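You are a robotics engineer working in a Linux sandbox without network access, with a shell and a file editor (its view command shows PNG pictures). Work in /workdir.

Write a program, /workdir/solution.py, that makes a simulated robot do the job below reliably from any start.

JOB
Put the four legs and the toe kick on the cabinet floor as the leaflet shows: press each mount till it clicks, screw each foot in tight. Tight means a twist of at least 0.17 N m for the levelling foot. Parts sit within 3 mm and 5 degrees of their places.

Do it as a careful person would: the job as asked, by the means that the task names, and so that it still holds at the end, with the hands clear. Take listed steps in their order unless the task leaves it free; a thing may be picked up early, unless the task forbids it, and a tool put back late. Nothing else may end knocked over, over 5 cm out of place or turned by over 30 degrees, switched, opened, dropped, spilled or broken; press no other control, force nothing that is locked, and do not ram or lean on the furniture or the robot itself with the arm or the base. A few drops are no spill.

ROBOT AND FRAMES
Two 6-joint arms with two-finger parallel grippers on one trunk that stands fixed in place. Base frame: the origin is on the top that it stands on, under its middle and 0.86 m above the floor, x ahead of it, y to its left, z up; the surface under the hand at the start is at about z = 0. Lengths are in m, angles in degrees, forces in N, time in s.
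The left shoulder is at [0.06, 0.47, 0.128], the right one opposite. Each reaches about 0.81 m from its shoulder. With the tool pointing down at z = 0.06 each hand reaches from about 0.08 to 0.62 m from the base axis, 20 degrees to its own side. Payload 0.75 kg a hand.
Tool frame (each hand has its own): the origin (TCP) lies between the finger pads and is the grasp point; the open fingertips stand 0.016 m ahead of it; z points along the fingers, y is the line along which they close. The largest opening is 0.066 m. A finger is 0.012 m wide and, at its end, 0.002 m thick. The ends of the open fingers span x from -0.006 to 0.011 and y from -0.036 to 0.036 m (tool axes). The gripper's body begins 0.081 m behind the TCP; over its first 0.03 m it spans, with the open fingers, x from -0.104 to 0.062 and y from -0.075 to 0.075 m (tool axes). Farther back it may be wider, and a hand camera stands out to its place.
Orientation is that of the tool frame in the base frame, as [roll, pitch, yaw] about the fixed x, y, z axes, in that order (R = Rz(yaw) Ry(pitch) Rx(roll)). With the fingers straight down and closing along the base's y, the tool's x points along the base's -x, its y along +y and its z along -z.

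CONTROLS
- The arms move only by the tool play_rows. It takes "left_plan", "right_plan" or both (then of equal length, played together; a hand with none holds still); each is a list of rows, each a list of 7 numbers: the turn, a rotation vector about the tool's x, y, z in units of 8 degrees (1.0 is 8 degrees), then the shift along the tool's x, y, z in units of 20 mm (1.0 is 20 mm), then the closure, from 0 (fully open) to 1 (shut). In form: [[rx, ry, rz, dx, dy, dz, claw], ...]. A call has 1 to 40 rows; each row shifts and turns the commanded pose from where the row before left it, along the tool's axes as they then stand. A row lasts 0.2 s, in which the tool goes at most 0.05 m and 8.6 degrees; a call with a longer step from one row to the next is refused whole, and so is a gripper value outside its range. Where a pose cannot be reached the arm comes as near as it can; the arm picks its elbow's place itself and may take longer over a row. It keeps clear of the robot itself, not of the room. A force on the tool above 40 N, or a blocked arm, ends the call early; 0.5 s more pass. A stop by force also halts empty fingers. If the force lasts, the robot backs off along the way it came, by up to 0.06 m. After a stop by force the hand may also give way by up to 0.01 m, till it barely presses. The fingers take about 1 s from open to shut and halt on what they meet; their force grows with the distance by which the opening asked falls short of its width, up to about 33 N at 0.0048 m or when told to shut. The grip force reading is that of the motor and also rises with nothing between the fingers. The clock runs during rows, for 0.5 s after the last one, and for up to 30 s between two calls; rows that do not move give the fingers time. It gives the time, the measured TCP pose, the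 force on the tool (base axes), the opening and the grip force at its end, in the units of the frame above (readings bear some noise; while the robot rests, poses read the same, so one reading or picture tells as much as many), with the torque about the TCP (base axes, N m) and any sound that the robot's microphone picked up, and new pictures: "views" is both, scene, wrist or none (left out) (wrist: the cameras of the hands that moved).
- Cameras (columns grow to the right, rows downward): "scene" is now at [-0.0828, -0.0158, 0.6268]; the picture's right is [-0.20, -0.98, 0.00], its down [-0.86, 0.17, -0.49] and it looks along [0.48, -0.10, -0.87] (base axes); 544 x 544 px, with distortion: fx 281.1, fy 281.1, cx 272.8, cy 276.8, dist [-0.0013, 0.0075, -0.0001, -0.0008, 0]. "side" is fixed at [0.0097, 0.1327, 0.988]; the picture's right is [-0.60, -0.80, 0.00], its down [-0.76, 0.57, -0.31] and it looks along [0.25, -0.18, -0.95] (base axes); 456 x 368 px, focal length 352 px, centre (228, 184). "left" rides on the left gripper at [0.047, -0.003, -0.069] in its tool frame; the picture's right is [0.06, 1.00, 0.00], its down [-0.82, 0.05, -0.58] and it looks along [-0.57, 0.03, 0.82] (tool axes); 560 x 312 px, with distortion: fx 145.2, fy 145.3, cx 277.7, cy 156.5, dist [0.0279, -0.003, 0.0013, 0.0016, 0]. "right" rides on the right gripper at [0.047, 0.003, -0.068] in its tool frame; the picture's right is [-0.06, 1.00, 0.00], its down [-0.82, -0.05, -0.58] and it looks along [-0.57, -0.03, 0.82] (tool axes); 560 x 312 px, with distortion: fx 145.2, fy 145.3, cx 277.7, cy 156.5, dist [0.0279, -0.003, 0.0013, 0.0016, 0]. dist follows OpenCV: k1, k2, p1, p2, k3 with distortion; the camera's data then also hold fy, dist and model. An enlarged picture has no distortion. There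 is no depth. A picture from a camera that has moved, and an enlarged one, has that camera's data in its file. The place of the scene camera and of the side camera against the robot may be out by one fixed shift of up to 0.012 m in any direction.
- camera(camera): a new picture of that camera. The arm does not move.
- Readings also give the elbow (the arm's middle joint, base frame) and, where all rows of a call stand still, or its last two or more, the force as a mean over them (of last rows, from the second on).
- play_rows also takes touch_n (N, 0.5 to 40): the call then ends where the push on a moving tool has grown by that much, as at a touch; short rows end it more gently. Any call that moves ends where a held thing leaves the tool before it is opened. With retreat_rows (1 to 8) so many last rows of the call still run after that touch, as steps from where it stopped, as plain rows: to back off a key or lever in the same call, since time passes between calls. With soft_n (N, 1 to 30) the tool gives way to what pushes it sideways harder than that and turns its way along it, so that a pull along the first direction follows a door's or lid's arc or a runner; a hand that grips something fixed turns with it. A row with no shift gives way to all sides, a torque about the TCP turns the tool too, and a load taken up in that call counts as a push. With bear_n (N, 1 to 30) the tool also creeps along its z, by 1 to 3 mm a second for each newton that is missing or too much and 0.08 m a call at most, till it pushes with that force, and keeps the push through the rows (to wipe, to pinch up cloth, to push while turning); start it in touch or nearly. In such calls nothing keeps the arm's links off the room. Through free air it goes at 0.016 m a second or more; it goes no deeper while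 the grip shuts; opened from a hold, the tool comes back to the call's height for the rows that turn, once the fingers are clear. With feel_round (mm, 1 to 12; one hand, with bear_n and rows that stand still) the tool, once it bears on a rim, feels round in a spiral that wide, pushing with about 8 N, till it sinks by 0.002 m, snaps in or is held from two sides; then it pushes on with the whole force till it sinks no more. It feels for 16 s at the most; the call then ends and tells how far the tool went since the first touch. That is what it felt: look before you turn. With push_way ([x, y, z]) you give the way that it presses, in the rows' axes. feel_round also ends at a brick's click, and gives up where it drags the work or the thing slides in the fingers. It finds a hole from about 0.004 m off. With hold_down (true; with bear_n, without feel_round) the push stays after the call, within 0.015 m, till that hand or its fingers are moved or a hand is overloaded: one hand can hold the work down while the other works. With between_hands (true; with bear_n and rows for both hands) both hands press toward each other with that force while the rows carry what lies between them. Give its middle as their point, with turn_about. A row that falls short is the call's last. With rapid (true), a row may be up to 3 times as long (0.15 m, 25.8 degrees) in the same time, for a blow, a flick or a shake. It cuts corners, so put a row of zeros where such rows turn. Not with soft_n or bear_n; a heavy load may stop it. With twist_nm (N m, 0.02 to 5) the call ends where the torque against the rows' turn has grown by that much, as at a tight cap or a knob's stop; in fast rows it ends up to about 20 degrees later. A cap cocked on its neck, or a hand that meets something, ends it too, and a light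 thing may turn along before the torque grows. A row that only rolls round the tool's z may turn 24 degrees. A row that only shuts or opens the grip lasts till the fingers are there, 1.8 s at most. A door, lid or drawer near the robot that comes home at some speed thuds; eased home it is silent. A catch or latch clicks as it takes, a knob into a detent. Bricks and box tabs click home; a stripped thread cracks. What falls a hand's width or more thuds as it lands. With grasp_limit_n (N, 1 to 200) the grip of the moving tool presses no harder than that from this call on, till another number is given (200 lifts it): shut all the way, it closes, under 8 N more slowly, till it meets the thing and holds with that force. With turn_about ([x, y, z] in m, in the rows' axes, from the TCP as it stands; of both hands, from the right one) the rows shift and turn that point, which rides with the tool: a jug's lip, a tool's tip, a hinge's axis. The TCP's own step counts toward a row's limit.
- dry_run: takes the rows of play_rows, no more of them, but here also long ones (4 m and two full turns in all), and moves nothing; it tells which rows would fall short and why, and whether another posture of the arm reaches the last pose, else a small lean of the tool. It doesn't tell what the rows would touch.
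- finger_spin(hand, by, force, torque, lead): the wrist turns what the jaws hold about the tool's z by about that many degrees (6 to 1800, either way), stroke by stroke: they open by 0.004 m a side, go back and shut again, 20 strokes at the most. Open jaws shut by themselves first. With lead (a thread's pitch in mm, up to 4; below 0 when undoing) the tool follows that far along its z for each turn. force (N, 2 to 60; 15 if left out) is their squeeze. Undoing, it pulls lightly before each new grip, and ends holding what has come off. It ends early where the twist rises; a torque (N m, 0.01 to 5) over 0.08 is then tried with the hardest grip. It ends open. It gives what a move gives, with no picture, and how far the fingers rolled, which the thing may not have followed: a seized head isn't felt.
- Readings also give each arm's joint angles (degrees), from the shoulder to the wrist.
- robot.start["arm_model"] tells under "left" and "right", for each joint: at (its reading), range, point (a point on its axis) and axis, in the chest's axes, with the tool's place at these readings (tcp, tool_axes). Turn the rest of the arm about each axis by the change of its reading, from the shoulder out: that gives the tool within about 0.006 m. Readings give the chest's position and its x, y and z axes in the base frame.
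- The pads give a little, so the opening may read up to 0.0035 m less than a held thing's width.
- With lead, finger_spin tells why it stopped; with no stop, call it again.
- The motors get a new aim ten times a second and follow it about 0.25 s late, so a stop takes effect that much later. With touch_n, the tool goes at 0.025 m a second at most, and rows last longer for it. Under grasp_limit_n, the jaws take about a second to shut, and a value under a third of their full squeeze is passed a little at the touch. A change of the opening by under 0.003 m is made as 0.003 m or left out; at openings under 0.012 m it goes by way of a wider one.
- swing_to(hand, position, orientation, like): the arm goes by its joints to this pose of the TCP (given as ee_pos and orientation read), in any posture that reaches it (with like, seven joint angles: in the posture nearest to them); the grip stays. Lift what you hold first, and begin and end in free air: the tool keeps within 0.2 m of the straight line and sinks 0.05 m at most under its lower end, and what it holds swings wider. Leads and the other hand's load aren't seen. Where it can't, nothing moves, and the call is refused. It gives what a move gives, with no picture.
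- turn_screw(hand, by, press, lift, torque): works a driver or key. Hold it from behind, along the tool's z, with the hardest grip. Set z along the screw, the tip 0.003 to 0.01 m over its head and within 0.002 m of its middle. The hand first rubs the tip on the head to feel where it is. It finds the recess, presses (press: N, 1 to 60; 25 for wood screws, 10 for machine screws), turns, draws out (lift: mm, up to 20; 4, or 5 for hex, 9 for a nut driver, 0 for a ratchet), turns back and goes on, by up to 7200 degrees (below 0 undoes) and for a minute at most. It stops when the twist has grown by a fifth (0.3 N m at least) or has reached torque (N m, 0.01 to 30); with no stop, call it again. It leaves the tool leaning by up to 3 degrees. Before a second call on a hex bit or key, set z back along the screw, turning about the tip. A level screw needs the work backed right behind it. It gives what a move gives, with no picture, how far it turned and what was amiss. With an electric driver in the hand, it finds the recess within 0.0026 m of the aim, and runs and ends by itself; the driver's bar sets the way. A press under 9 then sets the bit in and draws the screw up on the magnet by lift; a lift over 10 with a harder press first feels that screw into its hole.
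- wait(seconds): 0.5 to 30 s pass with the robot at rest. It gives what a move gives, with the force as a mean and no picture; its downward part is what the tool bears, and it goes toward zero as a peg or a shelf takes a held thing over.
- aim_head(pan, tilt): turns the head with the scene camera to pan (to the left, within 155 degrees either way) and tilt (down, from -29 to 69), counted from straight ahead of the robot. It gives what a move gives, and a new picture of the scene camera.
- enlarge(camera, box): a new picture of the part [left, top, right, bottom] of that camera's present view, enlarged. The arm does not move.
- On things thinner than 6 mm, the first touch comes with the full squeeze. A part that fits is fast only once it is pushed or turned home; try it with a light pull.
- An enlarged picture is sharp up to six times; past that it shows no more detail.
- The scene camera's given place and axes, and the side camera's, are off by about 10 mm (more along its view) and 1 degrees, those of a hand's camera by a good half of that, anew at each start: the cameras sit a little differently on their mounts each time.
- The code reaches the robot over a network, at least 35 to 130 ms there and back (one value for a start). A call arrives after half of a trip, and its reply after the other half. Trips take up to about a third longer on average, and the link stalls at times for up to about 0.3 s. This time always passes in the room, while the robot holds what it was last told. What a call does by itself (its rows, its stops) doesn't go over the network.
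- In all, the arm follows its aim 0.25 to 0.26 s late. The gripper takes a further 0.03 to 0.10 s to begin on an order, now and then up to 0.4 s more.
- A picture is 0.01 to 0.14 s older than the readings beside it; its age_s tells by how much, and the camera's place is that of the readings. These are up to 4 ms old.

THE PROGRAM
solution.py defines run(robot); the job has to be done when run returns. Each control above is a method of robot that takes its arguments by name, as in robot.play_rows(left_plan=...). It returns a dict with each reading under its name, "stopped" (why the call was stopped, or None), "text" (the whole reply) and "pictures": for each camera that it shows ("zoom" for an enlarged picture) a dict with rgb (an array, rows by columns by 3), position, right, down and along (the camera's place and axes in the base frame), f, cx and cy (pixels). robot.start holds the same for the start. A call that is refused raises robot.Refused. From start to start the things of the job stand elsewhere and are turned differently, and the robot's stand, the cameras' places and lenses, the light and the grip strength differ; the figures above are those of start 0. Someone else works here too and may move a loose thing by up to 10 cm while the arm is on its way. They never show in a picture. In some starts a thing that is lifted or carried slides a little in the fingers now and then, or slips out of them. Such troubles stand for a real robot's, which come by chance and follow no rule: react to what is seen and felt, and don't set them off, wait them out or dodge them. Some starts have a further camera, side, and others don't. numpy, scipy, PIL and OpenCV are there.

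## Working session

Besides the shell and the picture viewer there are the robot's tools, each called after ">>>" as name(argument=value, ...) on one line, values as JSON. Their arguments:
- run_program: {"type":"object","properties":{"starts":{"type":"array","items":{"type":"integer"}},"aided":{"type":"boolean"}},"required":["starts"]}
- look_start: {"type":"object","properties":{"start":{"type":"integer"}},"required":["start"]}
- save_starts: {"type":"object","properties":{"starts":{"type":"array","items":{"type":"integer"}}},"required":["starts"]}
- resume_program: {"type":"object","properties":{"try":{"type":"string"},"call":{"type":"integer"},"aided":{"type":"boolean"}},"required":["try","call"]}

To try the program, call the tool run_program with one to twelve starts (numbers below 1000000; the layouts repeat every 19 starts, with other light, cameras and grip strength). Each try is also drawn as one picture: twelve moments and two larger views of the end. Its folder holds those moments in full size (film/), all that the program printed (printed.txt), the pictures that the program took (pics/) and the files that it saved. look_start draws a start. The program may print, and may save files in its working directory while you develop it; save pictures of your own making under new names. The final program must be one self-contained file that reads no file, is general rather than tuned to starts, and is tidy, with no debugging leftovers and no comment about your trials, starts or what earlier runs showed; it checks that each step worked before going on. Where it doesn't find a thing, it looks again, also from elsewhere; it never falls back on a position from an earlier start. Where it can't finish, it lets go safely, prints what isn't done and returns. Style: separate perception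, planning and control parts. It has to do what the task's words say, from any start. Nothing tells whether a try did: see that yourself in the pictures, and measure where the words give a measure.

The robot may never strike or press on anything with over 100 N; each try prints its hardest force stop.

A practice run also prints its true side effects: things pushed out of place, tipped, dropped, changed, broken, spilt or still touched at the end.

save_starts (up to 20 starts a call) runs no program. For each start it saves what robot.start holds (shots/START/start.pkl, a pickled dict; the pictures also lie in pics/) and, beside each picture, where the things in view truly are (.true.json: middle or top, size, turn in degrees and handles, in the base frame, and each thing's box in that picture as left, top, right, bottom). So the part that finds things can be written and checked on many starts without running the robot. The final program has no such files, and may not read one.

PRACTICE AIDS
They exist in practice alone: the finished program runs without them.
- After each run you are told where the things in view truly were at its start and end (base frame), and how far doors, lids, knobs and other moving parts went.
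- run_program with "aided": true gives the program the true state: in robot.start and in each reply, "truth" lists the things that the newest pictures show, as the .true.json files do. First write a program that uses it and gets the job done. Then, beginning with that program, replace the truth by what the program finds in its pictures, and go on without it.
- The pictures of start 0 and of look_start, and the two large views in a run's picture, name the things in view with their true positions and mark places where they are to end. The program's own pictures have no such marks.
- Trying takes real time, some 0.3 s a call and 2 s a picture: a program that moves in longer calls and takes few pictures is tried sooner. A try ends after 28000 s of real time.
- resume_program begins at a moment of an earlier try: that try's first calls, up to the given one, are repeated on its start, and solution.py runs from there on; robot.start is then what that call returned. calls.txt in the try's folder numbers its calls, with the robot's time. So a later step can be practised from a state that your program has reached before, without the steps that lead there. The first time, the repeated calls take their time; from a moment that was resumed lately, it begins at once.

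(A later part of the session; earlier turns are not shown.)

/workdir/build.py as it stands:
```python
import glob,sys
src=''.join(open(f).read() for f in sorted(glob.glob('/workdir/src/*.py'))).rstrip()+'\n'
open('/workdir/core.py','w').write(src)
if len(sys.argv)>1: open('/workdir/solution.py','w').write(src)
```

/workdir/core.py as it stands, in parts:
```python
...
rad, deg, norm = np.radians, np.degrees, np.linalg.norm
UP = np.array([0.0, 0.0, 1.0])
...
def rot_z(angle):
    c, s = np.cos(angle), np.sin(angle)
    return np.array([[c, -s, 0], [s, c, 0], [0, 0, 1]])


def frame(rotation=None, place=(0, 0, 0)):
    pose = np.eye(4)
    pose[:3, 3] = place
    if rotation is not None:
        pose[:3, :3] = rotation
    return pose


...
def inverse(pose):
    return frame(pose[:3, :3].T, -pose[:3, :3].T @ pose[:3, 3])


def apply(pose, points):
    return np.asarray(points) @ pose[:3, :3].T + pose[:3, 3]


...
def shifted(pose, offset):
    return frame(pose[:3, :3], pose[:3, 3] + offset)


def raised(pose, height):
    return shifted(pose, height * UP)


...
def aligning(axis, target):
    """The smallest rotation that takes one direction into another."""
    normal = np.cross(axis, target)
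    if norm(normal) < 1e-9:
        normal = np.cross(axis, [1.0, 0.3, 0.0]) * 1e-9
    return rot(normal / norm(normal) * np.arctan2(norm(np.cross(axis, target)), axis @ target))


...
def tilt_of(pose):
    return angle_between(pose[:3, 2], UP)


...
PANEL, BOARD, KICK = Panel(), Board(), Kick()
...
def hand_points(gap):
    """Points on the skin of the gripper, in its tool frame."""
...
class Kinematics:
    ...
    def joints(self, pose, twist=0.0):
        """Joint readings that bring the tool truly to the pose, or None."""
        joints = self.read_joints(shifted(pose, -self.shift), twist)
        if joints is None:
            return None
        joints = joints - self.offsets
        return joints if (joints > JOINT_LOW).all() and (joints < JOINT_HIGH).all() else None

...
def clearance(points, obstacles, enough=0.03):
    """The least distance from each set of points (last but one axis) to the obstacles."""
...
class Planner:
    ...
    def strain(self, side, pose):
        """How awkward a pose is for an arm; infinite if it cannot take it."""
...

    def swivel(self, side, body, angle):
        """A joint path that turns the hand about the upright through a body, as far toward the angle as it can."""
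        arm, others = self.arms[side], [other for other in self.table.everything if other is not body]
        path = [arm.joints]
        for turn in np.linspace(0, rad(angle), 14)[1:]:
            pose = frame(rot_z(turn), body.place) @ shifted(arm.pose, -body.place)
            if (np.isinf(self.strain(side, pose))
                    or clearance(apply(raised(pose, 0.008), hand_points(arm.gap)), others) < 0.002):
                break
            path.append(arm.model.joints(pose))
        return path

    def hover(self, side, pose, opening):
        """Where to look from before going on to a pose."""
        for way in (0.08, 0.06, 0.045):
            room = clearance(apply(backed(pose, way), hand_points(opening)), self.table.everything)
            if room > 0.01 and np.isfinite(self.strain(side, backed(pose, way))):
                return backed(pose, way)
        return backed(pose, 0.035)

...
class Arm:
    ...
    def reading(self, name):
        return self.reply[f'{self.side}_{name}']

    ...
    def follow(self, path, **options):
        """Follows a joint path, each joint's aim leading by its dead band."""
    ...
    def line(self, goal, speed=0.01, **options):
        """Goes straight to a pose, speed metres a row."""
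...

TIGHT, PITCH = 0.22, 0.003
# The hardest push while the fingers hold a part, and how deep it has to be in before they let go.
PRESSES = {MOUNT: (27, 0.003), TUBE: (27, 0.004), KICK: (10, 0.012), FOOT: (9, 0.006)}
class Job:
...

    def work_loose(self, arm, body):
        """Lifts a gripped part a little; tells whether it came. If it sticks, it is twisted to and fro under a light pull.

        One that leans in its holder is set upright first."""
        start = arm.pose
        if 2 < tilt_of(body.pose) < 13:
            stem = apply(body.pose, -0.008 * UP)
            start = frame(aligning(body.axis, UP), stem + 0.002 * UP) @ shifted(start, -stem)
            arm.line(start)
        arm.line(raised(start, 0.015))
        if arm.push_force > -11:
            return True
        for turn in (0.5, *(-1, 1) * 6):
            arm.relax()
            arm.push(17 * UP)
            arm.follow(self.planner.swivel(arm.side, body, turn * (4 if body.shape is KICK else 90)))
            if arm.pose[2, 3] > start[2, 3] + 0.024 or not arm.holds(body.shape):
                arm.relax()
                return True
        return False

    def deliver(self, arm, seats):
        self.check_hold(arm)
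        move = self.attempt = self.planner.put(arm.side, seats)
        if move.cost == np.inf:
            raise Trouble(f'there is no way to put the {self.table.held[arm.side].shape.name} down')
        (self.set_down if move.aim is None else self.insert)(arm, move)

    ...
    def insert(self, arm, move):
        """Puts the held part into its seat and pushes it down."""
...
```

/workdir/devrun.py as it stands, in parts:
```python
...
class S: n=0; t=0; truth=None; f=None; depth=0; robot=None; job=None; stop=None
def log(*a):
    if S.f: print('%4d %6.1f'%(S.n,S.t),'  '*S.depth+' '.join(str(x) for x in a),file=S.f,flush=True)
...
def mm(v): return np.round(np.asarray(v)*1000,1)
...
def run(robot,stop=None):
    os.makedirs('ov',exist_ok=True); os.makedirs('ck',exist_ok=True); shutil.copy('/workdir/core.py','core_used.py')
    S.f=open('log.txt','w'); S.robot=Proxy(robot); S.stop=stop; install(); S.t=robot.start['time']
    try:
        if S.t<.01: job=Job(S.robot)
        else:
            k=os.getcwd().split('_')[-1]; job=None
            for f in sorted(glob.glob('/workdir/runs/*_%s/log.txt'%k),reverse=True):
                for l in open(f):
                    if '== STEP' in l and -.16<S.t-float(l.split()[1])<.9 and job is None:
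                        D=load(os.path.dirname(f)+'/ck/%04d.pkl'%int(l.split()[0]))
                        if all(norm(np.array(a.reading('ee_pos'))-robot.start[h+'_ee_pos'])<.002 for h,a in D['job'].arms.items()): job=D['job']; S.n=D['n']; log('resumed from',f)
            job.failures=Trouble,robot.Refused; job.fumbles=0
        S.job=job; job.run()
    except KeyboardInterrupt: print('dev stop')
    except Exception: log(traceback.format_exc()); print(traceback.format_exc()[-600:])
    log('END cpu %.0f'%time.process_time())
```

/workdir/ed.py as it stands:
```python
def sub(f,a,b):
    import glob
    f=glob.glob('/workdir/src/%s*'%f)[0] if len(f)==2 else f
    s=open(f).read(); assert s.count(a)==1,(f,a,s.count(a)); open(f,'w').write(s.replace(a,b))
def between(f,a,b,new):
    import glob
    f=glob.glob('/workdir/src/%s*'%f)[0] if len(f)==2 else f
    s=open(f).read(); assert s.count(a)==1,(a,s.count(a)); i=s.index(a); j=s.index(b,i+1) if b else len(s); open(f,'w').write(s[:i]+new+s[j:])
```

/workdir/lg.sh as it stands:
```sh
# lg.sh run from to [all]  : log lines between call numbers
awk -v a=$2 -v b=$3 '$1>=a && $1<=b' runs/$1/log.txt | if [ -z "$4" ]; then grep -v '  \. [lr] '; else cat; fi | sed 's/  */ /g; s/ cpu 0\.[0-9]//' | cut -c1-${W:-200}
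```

View /workdir/view/a.png

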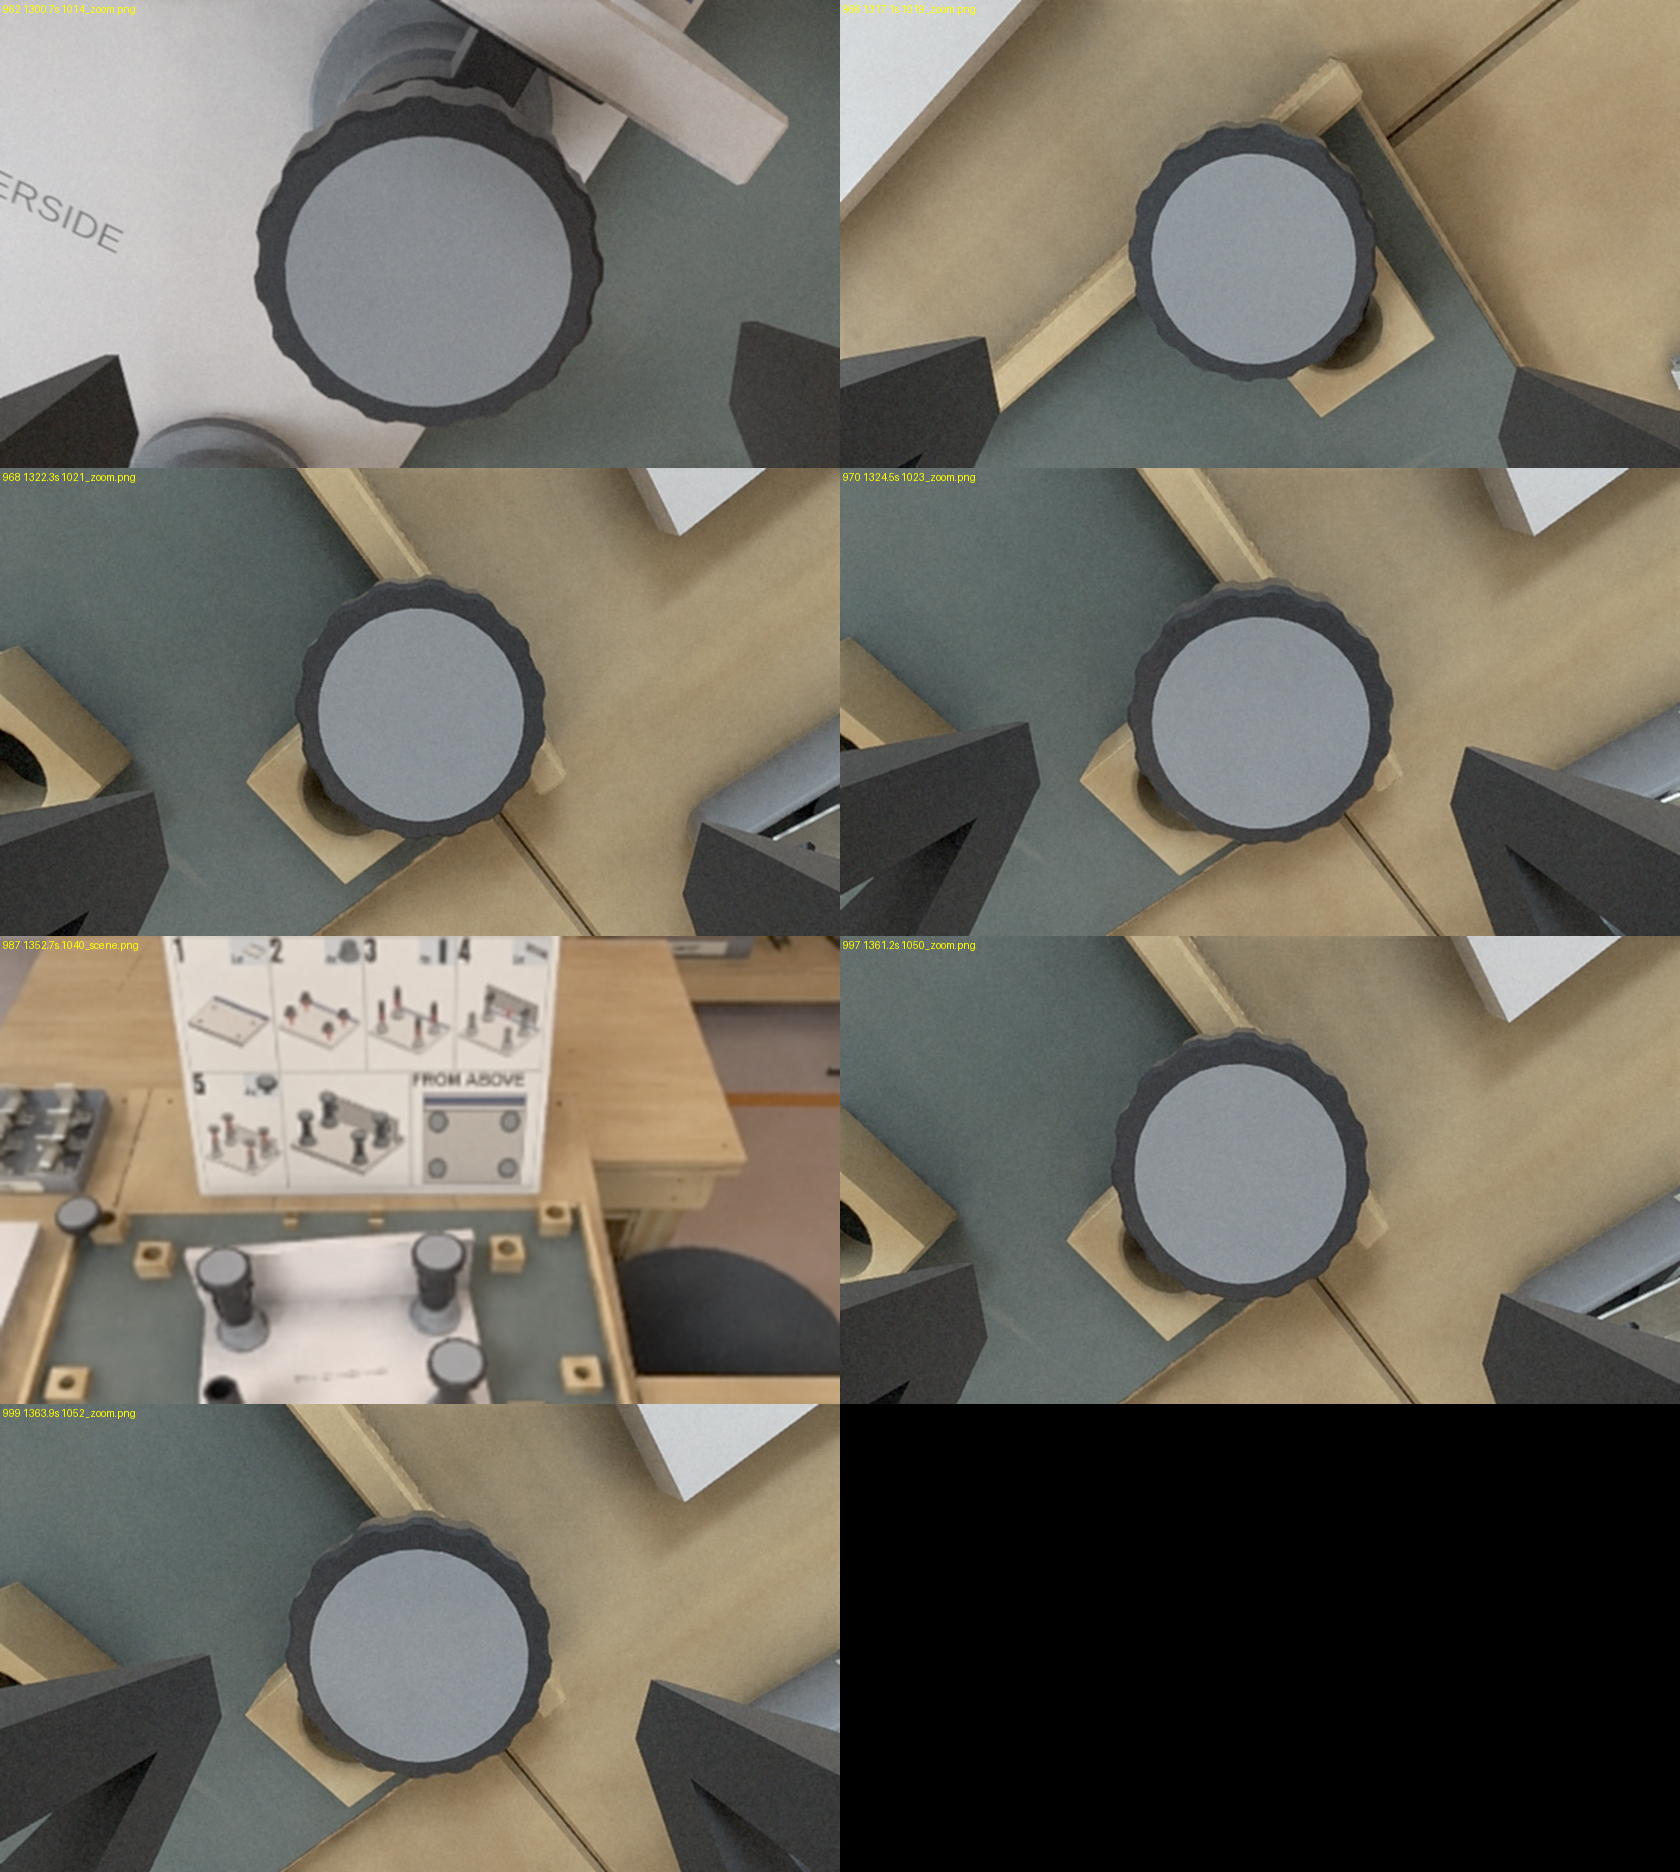

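```bash
cd /workdir && export OMP_NUM_THREADS=1 && cat ed.py && cat > e5.py <<'EOF'
from ed import *
between('60',"    def swivel(self","    def hover(self",'''    def way_out(self, side, start, body):
        """A joint path that twists a stuck part to and fro as it rises.

        One that is pinched between the board's rim and a holder is also rolled along the rim."""
        board, others = self.table.board.pose, [other for other in self.table.everything if other is not body]
        x, y, _ = apply(inverse(board), body.place)
        past = min((x - along for along, across, _ in BOARD.HOLDERS if abs(y) > across + 0.017 > 0.25), key=abs, default=0)
        path, angle, step = [], 0, 7
        for share in np.linspace(0, 1, 79):
            place = body.place + 0.03 * min(2 * share, 1) * np.sign(past) * board[:3, 0] + 0.022 * share * UP
            for step in (step, -step, 0):
                pose = frame(rot_z(rad(angle + step)), place) @ shifted(start, -body.place)
                if abs(angle + step) < 60 and np.isfinite(self.strain(side, pose)) and clearance(
                        apply(raised(pose, 0.008), hand_points(self.arms[side].gap)), others) > 0.002:
                    break
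            if not step:
                break
            angle += step
            path.append(self.arms[side].model.joints(pose))
        return path

''')
between('80',"    def work_loose(self","    def deliver(self",'''    def work_loose(self, arm, body):
        """Lifts a gripped part a little, and twists it free if it sticks; tells whether it came.

        One that leans in its holder is set upright first."""
        start = arm.pose
        if 2 < tilt_of(body.pose) < 13:
            stem = apply(body.pose, -0.008 * UP)
            start = frame(aligning(body.axis, UP), stem + 0.002 * UP) @ shifted(start, -stem)
            arm.line(start)
        arm.line(raised(start, 0.015))
        if arm.push_force < -STUCK and body.shape is not KICK:
            arm.line(start)
            arm.follow([arm.joints] + self.planner.way_out(arm.side, start, body))
            return arm.push_force > -STUCK or arm.pose[2, 3] > start[2, 3] + 0.018
        return True

''')
sub('80',"TIGHT, PITCH = 0.22, 0.003\n","TIGHT, PITCH, STUCK = 0.22, 0.003, 11\n")
EOF
python e5.py && python build.py && cat solution.py && grep -n "== STEP" runs/034_start56/log.txt | tail -12;  grep -n "== STEP" runs/034_start34/log.txt | tail -12; grep -n "work_loose" -A3 runs/034_start34/log.txt | tail -20 | cut -c1-150
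```

```text
def sub(f,a,b):
    import glob
    f=glob.glob('/workdir/src/%s*'%f)[0] if len(f)==2 else f
    s=open(f).read(); assert s.count(a)==1,(f,a,s.count(a)); open(f,'w').write(s.replace(a,b))
def between(f,a,b,new):
    import glob
    f=glob.glob('/workdir/src/%s*'%f)[0] if len(f)==2 else f
    s=open(f).read(); assert s.count(a)==1,(a,s.count(a)); i=s.index(a); j=s.index(b,i+1) if b else len(s); open(f,'w').write(s[:i]+new+s[j:])
import sys; sys.path.insert(0,'/workdir')
import devrun
def run(robot): devrun.run(robot,lambda j,s: devrun.S.t>2300)
1320: 847 1085.6 == STEP foot home 11 placed 12
1458: 941 1221.6 == STEP foot home 12 placed 12
1515: 975 1269.2 == STEP foot home 12 placed 12
1569:1006 1309.5 == STEP foot home 12 placed 12
1616:1032 1343.1 == STEP foot home 12 placed 12
1674:1065 1389.7 == STEP foot home 12 placed 12
1734:1100 1434.1 == STEP foot home 12 placed 12
1761:1114 1449.7 == STEP foot home 12 placed 12
1809:1141 1503.0 == STEP foot home 12 placed 12
1840:1156 1518.9 == STEP foot home 12 placed 12
1873:1172 1535.6 == STEP foot home 12 placed 12
1908:1193 1558.8 == STEP foot home 12 placed 13
771: 499  563.1 == STEP foot home 9 placed 10
876: 568  673.6 == STEP foot home 10 placed 10
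916: 590  708.1 == STEP foot home 10 placed 10
949: 610  727.7 == STEP foot home 10 placed 11
1067: 688  843.9 == STEP foot home 11 placed 11
1092: 703  874.5 == STEP foot home 11 placed 11
1126: 724  895.2 == STEP foot home 11 placed 12
1209: 779  979.5 == STEP foot home 12 placed 12
1234: 793 1022.7 == STEP foot home 12 placed 12
1254: 803 1037.4 == STEP foot home 12 placed 12
1279: 817 1064.5 == STEP foot home 12 placed 12
1316: 840 1085.5 == STEP foot home 12 placed 13
--
893: 576  685.6   work_loose right foot@[ 495. -335.   30.]/5° 
894- 577  686.8       . r 3 [ 495.8 -334.6   52. ] 0.5° q6 -135 F [12.2  3.8 -2.5] tz 0.09 gap 50.8  
895- 578  687.9       . r 3 [ 488.4 -339.3   53.4] 2.5° q6 -135 F [  2.6   0.9 -21.5] tz -0.12 gap 50.8  
896- 578  687.9     relax 
--
1087: 700  871.6   work_loose left foot@[418. 140.  32.]/0° 
1088- 701  872.8       . l 3 [419.3 139.5  66.4] 0.2° q6 41 F [ 0.5 -0.2 -5.2] tz 0.03 gap 50.2  
1089- 701  872.8   withdraw left [0.0, 0.0, 0.045] 
1090- 702  874.5       . l 6 [419.3 139.4 113.8] 0.2° q6 41 F [ 0.  -1.1 -4.5] tz 0.09 gap 50.2  
--
1229: 790 1019.8   work_loose left foot@[520. 199.  21.]/59° 
1230- 791 1020.9       . l 3 [528.8 200.4  52. ] 8.6° q6 157 F [ 1.7 -0.3 -4.4] tz -0.02 gap 50.9  
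1231- 791 1020.9   withdraw left [0.0, 0.0, 0.045] 
1232- 792 1022.7       . l 6 [528.3 202.2  95.8] 8.2° q6 156 F [ 0.9  0.5 -4.8] tz -0.1 gap 50.9  
--
1274: 814 1061.5   work_loose left foot@[296. 169.  32.]/50° 
1275- 815 1062.7       . l 3 [307.3 169.6  62.1] 21.8° q6 -23 F [-0.5  0.5 -4.7] tz 0.0 gap 50.8  
1276- 815 1062.7   withdraw left [0.0, 0.0, 0.045] 
1277- 816 1064.5       . l 6 [307.9 170.  107.2] 21.4° q6 -25 F [ 0.3  0.2 -4.3] tz -0.07 gap 50.8  
```

```bash
cd /workdir && cat > solution.py <<'EOF'
import sys,os; sys.path.insert(0,'/workdir')
import devrun
def stop(j,s):
    return s.name=='foot' and (bool(j.table.held) or os.getcwd().endswith('25')) or devrun.S.t>2300
def run(robot): devrun.run(robot,stop)
EOF
```

```text
(no output)
```

>>> resume_program(try="034_start25", call=445, aided=true)

```text
start 25: the program ran to its end; ended at 630 s after 80 calls; force stops 0; side effects: none; picture: runs/036_start25/film.png
truly, at the start (base frame, m): cabinet floor panel middle [0.279, 0.007, 0.023], turned -92.0 degrees; leg tube middle [0.323, 0.184, 0.054], turned 103.0 degrees; leg tube middle [0.281, -0.172, 0.054], turned -8.0 degrees; leg tube middle [0.388, 0.249, 0.054], turned 139.0 degrees; leg tube middle [0.345, -0.253, 0.054], turned -92.0 degrees; toe kick middle [0.45, 0.002, 0.054], turned -92.0 degrees; leg mount middle [0.224, 0.205, 0.034], turned 82.0 degrees; levelling foot middle [0.457, 0.22, 0.031], turned -14.0 degrees; leg mount middle [0.155, -0.253, 0.034], turned -100.0 degrees; levelling foot middle [0.401, -0.193, 0.032], turned -92.0 degrees; leg mount middle [0.271, 0.291, 0.036], turned -19.0 degrees; levelling foot middle [0.453, 0.338, 0.017], turned -4.0 degrees; leg mount middle [0.28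, -0.257, 0.034], turned 50.0 degrees; levelling foot middle [0.506, -0.283, 0.017], turned 16.0 degrees; plinth legs kit board middle [0.323, 0.006, 0.018], turned -92.0 degrees; plinth legs leaflet middle [0.624, 0.01, 0.133], turned -90.0 degrees
truly, at the end (base frame, m): cabinet floor panel middle [0.278, 0.008, 0.023], turned -91.0 degrees; leg tube middle [0.326, 0.106, 0.078], turned 102.0 degrees; leg tube middle [0.321, -0.094, 0.078], turned -2.0 degrees; leg tube middle [0.201, 0.109, 0.078], turned 107.0 degrees; leg tube middle [0.196, -0.09, 0.078], turned -52.0 degrees; toe kick middle [0.337, 0.005, 0.072], turned -91.0 degrees; leg mount middle [0.201, 0.109, 0.041], turned 72.0 degrees; levelling foot middle [0.457, 0.224, 0.031], turned -14.0 degrees; leg mount middle [0.196, -0.091, 0.041], turned -106.0 degrees; levelling foot middle [0.401, -0.194, 0.032], turned -92.0 degrees; leg mount middle [0.326, 0.106, 0.041], turned -32.0 degrees; levelling foot middle [0.453, 0.338, 0.017], turned -4.0 degrees; leg mount middle [0.321, -0.094, 0.041], turned 68.0 degrees; levelling foot middle [0.506, -0.283, 0.017], turned 16.0 degrees; bored cabinet door middle [0.325, 0.6, 0.01], turned -90.0 degrees; cup hinge middle [0.567, 0.458, 0.022], turned -92.0 degrees
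dev stop
```

>>> resume_program(try="034_start34", call=568, aided=true)

```text
start 34: the program ran to its end; ended at 674 s after 0 calls; force stops 0; side effects: none; picture: runs/037_start34/film.png
truly, at the start (base frame, m): cabinet floor panel middle [0.291, -0.04, 0.023], turned -90.0 degrees; leg tube middle [0.287, 0.152, 0.054], turned 133.0 degrees; leg tube middle [0.486, -0.239, 0.054], turned -74.0 degrees; leg tube middle [0.365, 0.218, 0.054], turned -90.0 degrees; leg tube middle [0.318, -0.313, 0.054], turned -117.0 degrees; toe kick middle [0.462, -0.04, 0.054], turned -90.0 degrees; leg mount middle [0.146, 0.192, 0.02], turned -155.0 degrees; levelling foot middle [0.419, 0.157, 0.032], turned -90.0 degrees; leg mount middle [0.18, -0.281, 0.034], turned -178.0 degrees; levelling foot middle [0.419, -0.237, 0.032], turned -90.0 degrees; leg mount middle [0.276, 0.295, 0.02], turned -69.0 degrees; levelling foot middle [0.519, 0.215, 0.023], turned 145.0 degrees; leg mount middle [0.257, -0.298, 0.035], turned -90.0 degrees; levelling foot middle [0.491, -0.324, 0.033], turned -30.0 degrees; plinth legs kit board middle [0.335, -0.04, 0.018], turned -90.0 degrees; plinth legs leaflet middle [0.635, -0.04, 0.133], turned -90.0 degrees
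truly, at the end (base frame, m): cabinet floor panel middle [0.292, -0.04, 0.023], turned -90.0 degrees; leg tube middle [0.337, 0.06, 0.078], turned 141.0 degrees; leg tube middle [0.336, -0.14, 0.078], turned 82.0 degrees; leg tube middle [0.212, 0.06, 0.078], turned -125.0 degrees; leg tube middle [0.211, -0.14, 0.078], turned -85.0 degrees; toe kick middle [0.351, -0.039, 0.072], turned -90.0 degrees; leg mount middle [0.212, 0.06, 0.041], turned -152.0 degrees; levelling foot middle [0.419, 0.157, 0.032], turned -90.0 degrees; leg mount middle [0.211, -0.14, 0.041], turned -161.0 degrees; levelling foot middle [0.336, -0.14, 0.114], turned 72.0 degrees; leg mount middle [0.337, 0.06, 0.041], turned -71.0 degrees; levelling foot middle [0.519, 0.215, 0.022], turned 154.0 degrees; leg mount middle [0.336, -0.14, 0.041], turned -101.0 degrees; levelling foot middle [0.491, -0.324, 0.033], turned -29.0 degrees; plinth legs kit board middle [0.335, -0.04, 0.018], turned -90.0 degrees; bored cabinet door middle [0.325, 0.55, 0.01], turned -90.0 degrees
Traceback (most recent call last):
  File "/workdir/devrun.py", line 127, in run
    job.failures=Trouble,robot.Refused; job.fumbles=0
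    ^^^^^^^^^^^^
AttributeError: 'NoneType' object has no attribute 'failures' and no __dict__ for setting new attributes
```

```bash
cd /workdir && ls -d runs/03[5-9]*
```

```text
runs/035_start25
runs/036_start25
runs/037_start34
```

```bash
cd /workdir && cat runs/037_start34/log.txt | cut -c1-100 | head -2; sed -n '566,569p' runs/034_start34/calls.txt; W=170 sh lg.sh 034_start34 566 569 all; W=170 sh lg.sh 036_start25 445 530 | grep -v "lacks\|SEAT\|from_head"
```

```text
   0  673.9 Traceback (most recent call last):
  File "/workdir/devrun.py", line 127, in run
566 673.6 s play_rows
567 673.7 s enlarge
568 673.9 s enlarge
569 678.0 s play_rows
 566 673.6 . r 7 [ 341.7 -151.4 184.7] 0.6° q6 -165 F [-0.6 0.6 -4.7] tz -0.1 gap 65.5 
 566 673.6 check_seat right foot0 
 567 673.6 LOC at_panel panel share 0.89/98 at [294.5 -53.4 32.1] tilt 0.1 d [-0.2 0.3 0.1] 0.1° TRUE [292. -40. 23.] tilt 0 yaw -90.0 err [ 2.5 -13.4 0.1]
 568 673.6 LOC at_placed foot share 0.72/84 at [ 339.6 -152.5 113.7] tilt 0.1 d [0.2 0.3 0. ] 0.2° TRUE [ 336. -140. 114.] tilt 0 yaw 72.0 err [ 3.6 -12.5 -0.3]
 568 673.6 == STEP foot home 10 placed 10
 568 673.6 pick [foot@[422. 145. 30.]/1° foot@[ 499. -336. 31.]/3° foot@[513. 202. 27.]/74°] [foot1 foot2 foot3] 
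 568 673.6 plan pick Move(0.6 right [ 500.1 -336.4 52.7]/3°/-27 66 [foot@[ 499. -336. 31.]/3° foot@[ 0. 0. 22.]/179°])
 569 678.0 . r 14 [ 507.4 -332.4 129.7] 4.3° q6 -136 F [-9.7 -3.1 -2. ] tz 0.09 gap 65.5 
 445 535.4 resumed from /workdir/runs/034_start25/log.txt
 445 535.4 take_stock toe kick 
 454 536.5 LOC panel_in panel share 1.00/184 at [266.5 12.7 32. ] tilt 0.0 d [ 0. -0. 0.] 0.0° TRUE [278. 8. 23.] tilt 0 yaw -91.0 err [-11.5 4.7 0. ]
 454 536.5 SEARCH cpu 21.1 panel [266.5 12.7 32. ]/179°/-91 TRUE [278. 8. 23.] tilt 0 yaw -91.0 err [-11.5 4.7 0. ]
 454 536.5 foot@[446. 228. 31.]/3° q 0.79 TRUE [457. 223. 31.] tilt 4 yaw -14.0 err [-11.3 4.8 -0.4]
 454 536.5 foot@[ 390. -189. 30.]/1° q 0.71 TRUE [ 401. -194. 32.] tilt 0 yaw -92.0 err [-10.5 4.6 -1.8]
 454 536.5 foot@[441. 343. 18.]/50° q 0.56 TRUE [453. 338. 17.] tilt 50 yaw -4.0 err [-12.4 4.6 1.3]
 454 536.5 toe kick@[406. 9. 25.]/42° q 0.62 TRUE [433. 4. 35.] tilt 46 yaw -92.0 err [-16.7 4.5 0. ]
 454 536.5 foot@[ 479. -271. 31.]/53° q 0.37 TRUE [ 506. -283. 17.] tilt 50 yaw 16.0 err [-26.9 11.8 13.6]
 454 536.5 == STEP toe kick home 8 placed 8
 454 536.5 pick [toe kick@[406. 9. 25.]/42°] [toe kick0] 
 454 536.5 plan pick Move(2.7 right [408.2 7.7 77.5]/42°/-85 34 [toe kick@[406. 9. 25.]/42° toe kick@[ 4. 37. 37.]/169°])
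 457 565.9 LOC at_loose toe kick share 0.70/118 at [410.3 8.7 24.3] tilt 46.8 d [ 4.7 -0.1 -1. ] 4.6° TRUE [433. 4. 35.] tilt 46 yaw -92.0 err [-12.8 4.3 -0.1]
 457 565.9 plan pick Move(2.7 right [408.8 7. 76.5]/47°/-84 34 [toe kick@[410. 9. 24.]/46° toe kick@[ 4. 37. 37.]/169°])
 460 567.8 LOC at_loose toe kick share 0.72/108 at [407.7 7.7 26.6] tilt 46.5 d [-2.6 -1. 2.3] 1.7° TRUE [433. 4. 35.] tilt 46 yaw -92.0 err [-15.3 3.4 2.1]
 460 567.8 close_in right [406.2 6. 78.8]/47°/-84 
 460 567.8 approach [406.2 6. 78.8]/47°/-84 [-0.025, -0.005, 0.024] 3 0.002074 
 463 571.9 grip 0 
 464 573.1 work_loose right toe kick@[407. 8. 27.]/46° 
 465 574.2 withdraw right [0.0, 0.0, 0.045] 
 468 576.0 LOC in_hand toe kick share 0.47/69 at [406.9 3.7 76.7] tilt 45.1 d [-0. 0.7 -0.4] 1.0° TRUE [433. 0. 86.] tilt 46 yaw -92.0 err [-15.9 3.2 1. ]
 468 576.0 LOC in_hand toe kick share 0.50/71 at [410.9 4.3 74.2] tilt 46.3 d [ 4. 1.3 -3. ] 0.7° TRUE [433. 0. 86.] tilt 46 yaw -92.0 err [-12.1 4. -1.3]
 468 576.0 == STEP toe kick home 8 placed 8
 468 576.0 deliver right [toe kick0] 
 468 576.0 plan put Move(0.5 right [348.1 7.5 113.5]/9°/-91 34 toe kick0)
 468 576.0 insert right Move(0.5 right [348.1 7.5 113.5]/9°/-91 34 toe kick0) 
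 468 576.0 line_up right toe kick0 [348.1 7.5 113.5]/9°/-91 
 470 580.5 LOC at_panel panel share 1.00/84 at [267.1 12.6 31.4] tilt 0.1 d [ 0.7 -0. -0.6] 0.1° TRUE [278. 8. 23.] tilt 0 yaw -91.0 err [-10.9 4.6 -0.6]
 472 580.5 LOC at_placed tube share 0.85/94 at [308.9 -88.3 78.4] tilt 0.4 d [-0.3 -0.1 -0.1] 0.3° TRUE [321. -93. 78.] tilt 0 yaw -2.0 err [-12.1 4.7 0.4]
 474 580.5 LOC at_placed tube share 0.84/93 at [314.8 110.9 78.1] tilt 0.3 d [ 0.2 -0.2 -0.2] 0.3° TRUE [326. 106. 78.] tilt 0 yaw 102.0 err [-11.2 4.9 0.1]
 476 580.5 LOC in_hand toe kick share 0.78/230 at [310.9 13.8 152.2] tilt 1.6 d [ 0.6 0.7 -0.5] 0.7° TRUE [336. 9. 155.] tilt 1 yaw -90.0 err [-10.6 4.8 -2.5]
 479 583.1 LOC in_hand toe kick share 0.80/233 at [311.8 11.8 124.1] tilt 0.4 d [-0. 0.2 0.2] 0.1° TRUE [337. 7. 126.] tilt 1 yaw -92.0 err [-10.7 4.3 -1.9]
 479 583.1 approach [348.3 6.2 159.8]/9°/-92 [0.0, 0.0, 0.012] 2 0.0006 
 483 587.6 wriggle [348.3 6.2 149.8]/9°/-92 
 484 595.9 press [348.3 6.2 112.8]/9°/-92 10 None 
 506 617.4 relax 
 509 618.4 LOC in_hand toe kick share 0.76/163 at [312.5 10.1 70. ] tilt 1.3 d [0.6 0.4 0.3] 0.9° TRUE [338. 5. 72.] tilt 0 yaw -91.0 err [-11.1 4.7 -1.7]
 509 618.4 let_go right 0.034 
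 509 618.4 relax 
 510 620.0 grip 0.034 
 511 621.0 withdraw right [0.0, -0.008, 0.054] 
 512 623.0 check_seat right toe kick0 
 513 623.0 LOC at_panel panel share 1.00/92 at [267. 12.7 31. ] tilt 0.1 d [-0.1 0. -1. ] 0.1° TRUE [278. 8. 23.] tilt 0 yaw -91.0 err [-11. 4.7 -1. ]
 515 623.0 LOC at_placed toe kick share 0.73/213 at [311.9 10.4 70. ] tilt 1.2 d [ 0.2 -1.1 0.4] 1.2° TRUE [337. 5. 72.] tilt 0 yaw -91.0 err [-10.6 5. -1.7]
 515 623.0 take_stock foot 
 525 629.9 LOC panel_in panel share 0.99/97 at [266.5 12.5 32. ] tilt 0.0 d [-0.5 -0.1 -0. ] 0.0° TRUE [278. 8. 23.] tilt 0 yaw -91.0 err [-11.5 4.5 -0. ]
 525 629.9 SEARCH cpu 4.3 panel [266.5 12.5 32. ]/179°/-91 TRUE [278. 8. 23.] tilt 0 yaw -91.0 err [-11.5 4.5 0. ]
 525 629.9 foot@[446. 228. 31.]/4° q 0.81 TRUE [457. 224. 31.] tilt 4 yaw -14.0 err [-11.4 4.4 -0.4]
 525 629.9 foot@[ 390. -189. 30.]/1° q 0.67 TRUE [ 401. -194. 32.] tilt 0 yaw -92.0 err [-10.5 4.6 -1.8]
 525 629.9 foot@[441. 343. 18.]/50° q 0.52 TRUE [453. 338. 17.] tilt 50 yaw -4.0 err [-12.3 4.7 1.2]
 525 629.9 foot@[ 480. -272. 30.]/54° q 0.36 TRUE [ 506. -283. 17.] tilt 50 yaw 16.0 err [-26.4 11.5 13.3]
 525 629.9 == STEP foot home 9 placed 9
 525 629.9 END cpu 36
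```

```bash
cd /workdir && python - <<'EOF'
s=open('devrun.py').read()
s=s.replace("robot.start[h+'_ee_pos'])<.002 for h,a in D['job'].arms.items()): job=D['job']; S.n=D['n']; log('resumed from',f)","robot.start[h+'_ee_pos'])<.03 for h,a in D['job'].arms.items()): job=D['job']; S.n=D['n']; log('resumed from',f,[mm(np.array(a.reading('ee_pos'))-robot.start[h+'_ee_pos']) for h,a in job.arms.items()])")
open('devrun.py','w').write(s)
EOF
```

```text
(no output)
```

>>> resume_program(try="034_start34", call=568, aided=true)

```text
start 34: the program ran to its end; ended at 703 s after 22 calls; force stops 0; side effects: plinth foot1 is still touched; picture: runs/038_start34/film.png
truly, at the start (base frame, m): cabinet floor panel middle [0.291, -0.04, 0.023], turned -90.0 degrees; leg tube middle [0.287, 0.152, 0.054], turned 133.0 degrees; leg tube middle [0.486, -0.239, 0.054], turned -74.0 degrees; leg tube middle [0.365, 0.218, 0.054], turned -90.0 degrees; leg tube middle [0.318, -0.313, 0.054], turned -117.0 degrees; toe kick middle [0.462, -0.04, 0.054], turned -90.0 degrees; leg mount middle [0.146, 0.192, 0.02], turned -155.0 degrees; levelling foot middle [0.419, 0.157, 0.032], turned -90.0 degrees; leg mount middle [0.18, -0.281, 0.034], turned -178.0 degrees; levelling foot middle [0.419, -0.237, 0.032], turned -90.0 degrees; leg mount middle [0.276, 0.295, 0.02], turned -69.0 degrees; levelling foot middle [0.519, 0.215, 0.023], turned 145.0 degrees; leg mount middle [0.257, -0.298, 0.035], turned -90.0 degrees; levelling foot middle [0.491, -0.324, 0.033], turned -30.0 degrees; plinth legs kit board middle [0.335, -0.04, 0.018], turned -90.0 degrees; plinth legs leaflet middle [0.635, -0.04, 0.133], turned -90.0 degrees
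truly, at the end (base frame, m): cabinet floor panel middle [0.292, -0.04, 0.023], turned -90.0 degrees; leg tube middle [0.337, 0.06, 0.078], turned 141.0 degrees; leg tube middle [0.336, -0.14, 0.078], turned 82.0 degrees; leg tube middle [0.212, 0.06, 0.078], turned -125.0 degrees; leg tube middle [0.211, -0.14, 0.078], turned -85.0 degrees; toe kick middle [0.351, -0.039, 0.072], turned -90.0 degrees; leg mount middle [0.212, 0.06, 0.041], turned -152.0 degrees; levelling foot middle [0.419, 0.157, 0.092], turned -90.0 degrees; leg mount middle [0.211, -0.14, 0.041], turned -161.0 degrees; levelling foot middle [0.336, -0.14, 0.114], turned 72.0 degrees; leg mount middle [0.337, 0.06, 0.041], turned -71.0 degrees; levelling foot middle [0.519, 0.215, 0.022], turned 154.0 degrees; leg mount middle [0.336, -0.14, 0.041], turned -101.0 degrees; levelling foot middle [0.491, -0.324, 0.033], turned -29.0 degrees; plinth legs kit board middle [0.335, -0.04, 0.018], turned -90.0 degrees; cup hinge middle [0.57, 0.335, 0.022], turned -95.0 degrees
dev stop
```

```bash
cd /workdir && W=170 sh lg.sh 038_start34 0 700 all | grep -v "lacks\|SEAT\|from_head"; W=170 sh lg.sh 034_start34 576 590 all
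```

```text
 568 673.9 resumed from /workdir/runs/034_start34/log.txt [array([ 1.5, -1.8, 0.9]), array([-0.1, -0.1, -0.2])]
 568 673.9 take_stock foot 
 569 682.5 . r 40 [ 252. -438.1 279.1] 1.2° q6 -4 F [3.3 2.1 4.3] tz 0.14 gap 65.5 
 570 683.6 . r 3 [ 249.9 -439.3 278.5] 1.3° q6 -1 F [3.2 1.8 4. ] tz 0.11 gap 65.5 
 579 684.7 LOC panel_in panel share 1.00/94 at [294.4 -52.8 32. ] tilt 0.0 d [-0.1 0.7 0. ] 0.0° TRUE [292. -40. 23.] tilt 0 yaw -90.0 err [ 2.4 -12.8 0. ]
 579 684.7 SEARCH panel [294.4 -52.8 32. ]/179°/-89 TRUE [292. -40. 23.] tilt 0 yaw -90.0 err [ 2.4 -12.8 0. ]
 579 684.7 foot@[422. 145. 30.]/1° q 0.75 TRUE [419. 157. 32.] tilt 0 yaw -90.0 err [ 3.2 -11.7 -1.7]
 579 684.7 foot@[513. 202. 27.]/73° q 0.55 TRUE [519. 215. 22.] tilt 66 yaw 154.0 err [ -5.9 -13.1 5.4]
 579 684.7 foot@[ 498. -336. 31.]/5° q 0.53 TRUE [ 491. -324. 33.] tilt 5 yaw -29.0 err [ 7.2 -11.9 -2.1]
 579 684.7 == STEP foot home 10 placed 10
 579 684.7 pick [foot@[422. 145. 30.]/1° foot@[513. 202. 27.]/73° foot@[ 498. -336. 31.]/5°] [foot1 foot2 foot3] 
 579 684.7 plan pick Move(0.8 left [421.7 145.2 52.3]/1°/-172 66 [foot@[422. 145. 30.]/1° foot@[ 0. 0. 22.]/179°])
 580 693.1 . l 18 [423.4 145.2 129.1] 1.2° q6 -50 F [-6.7 7. -2.8] tz -0.12 gap 65.9 
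 581 693.1 LOC at_loose foot share 0.81/94 at [420.6 144.8 32.1] tilt 0.2 d [-1.6 -0.5 1.8] 0.2° TRUE [419. 157. 32.] tilt 0 yaw -90.0 err [ 1.6 -12.2 0.1]
 581 693.1 plan pick Move(0.3 left [420.5 144.8 54.1]/0°/-172 66 [foot@[421. 145. 32.]/0° foot@[ 0. 0. 22.]/179°])
 582 694.8 . l 4 [419.2 144.7 86.4] 0.4° q6 -50 F [ 1.3 -1.6 2.3] tz 0.03 gap 65.9 
 583 694.8 LOC at_loose foot share 0.87/100 at [420.7 145. 32.4] tilt 0.1 d [0.2 0.2 0.3] 0.1° TRUE [419. 157. 32.] tilt 0 yaw -90.0 err [ 1.7 -12. 0.4]
 583 694.8 close_in left [420.7 144.9 54.4]/0°/-172 
 583 694.8 approach [420.7 144.9 54.4]/0°/-172 [-0.0, -0.0, 0.035] 3 0.001 
 584 695.9 . l 2 [418.8 143.7 77.7] 0.1° q6 -50 F [ 0.6 -0.6 3.6] tz 0.06 gap 65.9 
 585 697.1 . l 3 [420.5 144.8 66.9] 0.4° q6 -50 F [-0.3 -0.4 2.2] tz 0.08 gap 65.9 
 586 698.2 . l 3 [420.6 144.4 53.3] 0.4° q6 -50 F [ 0.3 -1.7 3.1] tz -0.1 gap 65.9 
 586 698.2 grip 0 
 587 699.7 . l 1 [420.5 144.5 52.9] 0.4° q6 -50 F [-1.6 0.7 4.7] tz -0.08 gap 50.2 
 587 699.7 work_loose left foot@[420. 144. 31.]/0° 
 588 700.8 . l 3 [421.1 144.3 69.5] 0.4° q6 -50 F [ 2. -1.6 -3.5] tz 0.03 gap 50.2 
 588 700.8 withdraw left [0.0, 0.0, 0.045] 
 589 702.6 . l 6 [420.2 145. 112.9] 0.2° q6 -50 F [ 0.5 -0.6 -4.5] tz -0.03 gap 50.2 
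 590 702.6 LOC in_hand foot share 0.79/87 at [420.5 145.2 92.5] tilt 0.2 d [0.3 0.3 1.6] 0.2° TRUE [419. 157. 92.] tilt 0 yaw -90.0 err [ 1.5 -11.8 0.5]
 590 702.6 == STEP foot home 10 placed 10
 590 702.6 END cpu 5
 576 685.6 . r 1 [ 497.6 -334.8 51.8] 5.7° q6 -138 F [-0.6 0.9 3.8] tz 0.05 gap 50.8 
 576 685.6 work_loose right foot@[ 495. -335. 30.]/5° 
 577 686.8 . r 3 [ 495.8 -334.6 52. ] 0.5° q6 -135 F [12.2 3.8 -2.5] tz 0.09 gap 50.8 
 578 687.9 . r 3 [ 488.4 -339.3 53.4] 2.5° q6 -135 F [ 2.6 0.9 -21.5] tz -0.12 gap 50.8 
 578 687.9 relax 
 579 688.9 . r 2 [ 488.6 -339.3 53.3] 2.5° q6 -136 F [7.2 1.9 1.4] tz 0.07 gap 50.8 
 579 688.9 push [0.0, 0.0, 17.0] 
 580 690.4 . r 5 [ 488.3 -339.5 53.8] 2.5° q6 -136 F [ 0.1 -0.9 -13.9] tz 0.17 gap 50.8 
 581 693.0 . r 10 [ 491. -339.2 56. ] 2.3° q6 -162 F [ -8.7 -1.3 -15.5] tz -0.13 gap 50.6 
 581 693.0 relax 
 582 694.0 . r 2 [ 491.7 -339. 56.5] 2.1° q6 -162 F [-1.7 -0.6 -4.5] tz 0.1 gap 50.6 
 582 694.0 push [0.0, 0.0, 17.0] 
 583 695.5 . r 5 [ 495. -337.9 65.7] 1.4° q6 -162 F [-0.5 0.4 -4.4] tz -0.06 gap 50.6 
 584 699.1 . r 15 [ 494.3 -334.7 72.3] 1.1° q6 -73 F [ 9. 2.8 -1.7] tz 0.09 gap 50.6 
 584 699.1 relax 
 585 700.1 . r 2 [ 493.9 -334.8 72.3] 1.0° q6 -73 F [ 2. 1.6 -0.5] tz 0.08 gap 50.6 
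 585 700.1 push [0.0, 0.0, 17.0] 
 586 701.7 . r 5 [ 498.5 -332. 82.6] 2.2° q6 -73 F [ 3.2 1. -3.2] tz -0.05 gap 50.6 
 587 705.2 . r 15 [ 496.4 -331.8 91.7] 1.7° q6 -163 F [-4.1 0.7 1. ] tz -0.13 gap 50.6 
 587 705.2 relax 
 588 706.3 . r 2 [ 495.9 -332. 91.7] 1.7° q6 -164 F [-3. -1. -1.4] tz 0.07 gap 50.6 
 588 706.3 withdraw right [0.0, 0.0, 0.045] 
 589 708.1 . r 6 [ 496.8 -332. 135.9] 1.7° q6 -163 F [-0.1 0.2 -6. ] tz 0.1 gap 50.6 
 590 708.1 LOC in_hand foot share 0.73/81 at [ 496.5 -331. 113.2] tilt 2.4 d [ 0.1 0.5 -0.7] 1.6° TRUE [ 492. -320. 115.] tilt 3 yaw -5.0 err [ 4.5 -11. -1.8]
 590 708.1 == STEP foot home 10 placed 10
 590 708.1 deliver right [foot1 foot2 foot3] 
 590 708.1 plan put Move(0.3 right [ 215.2 -153.3 136.7]/1°/15 66 foot2)
 590 708.1 insert right Move(0.3 right [ 215.2 -153.3 136.7]/1°/15 66 foot2) 
 590 708.1 line_up right foot2 [ 215.2 -153.3 136.7]/1°/15 
```

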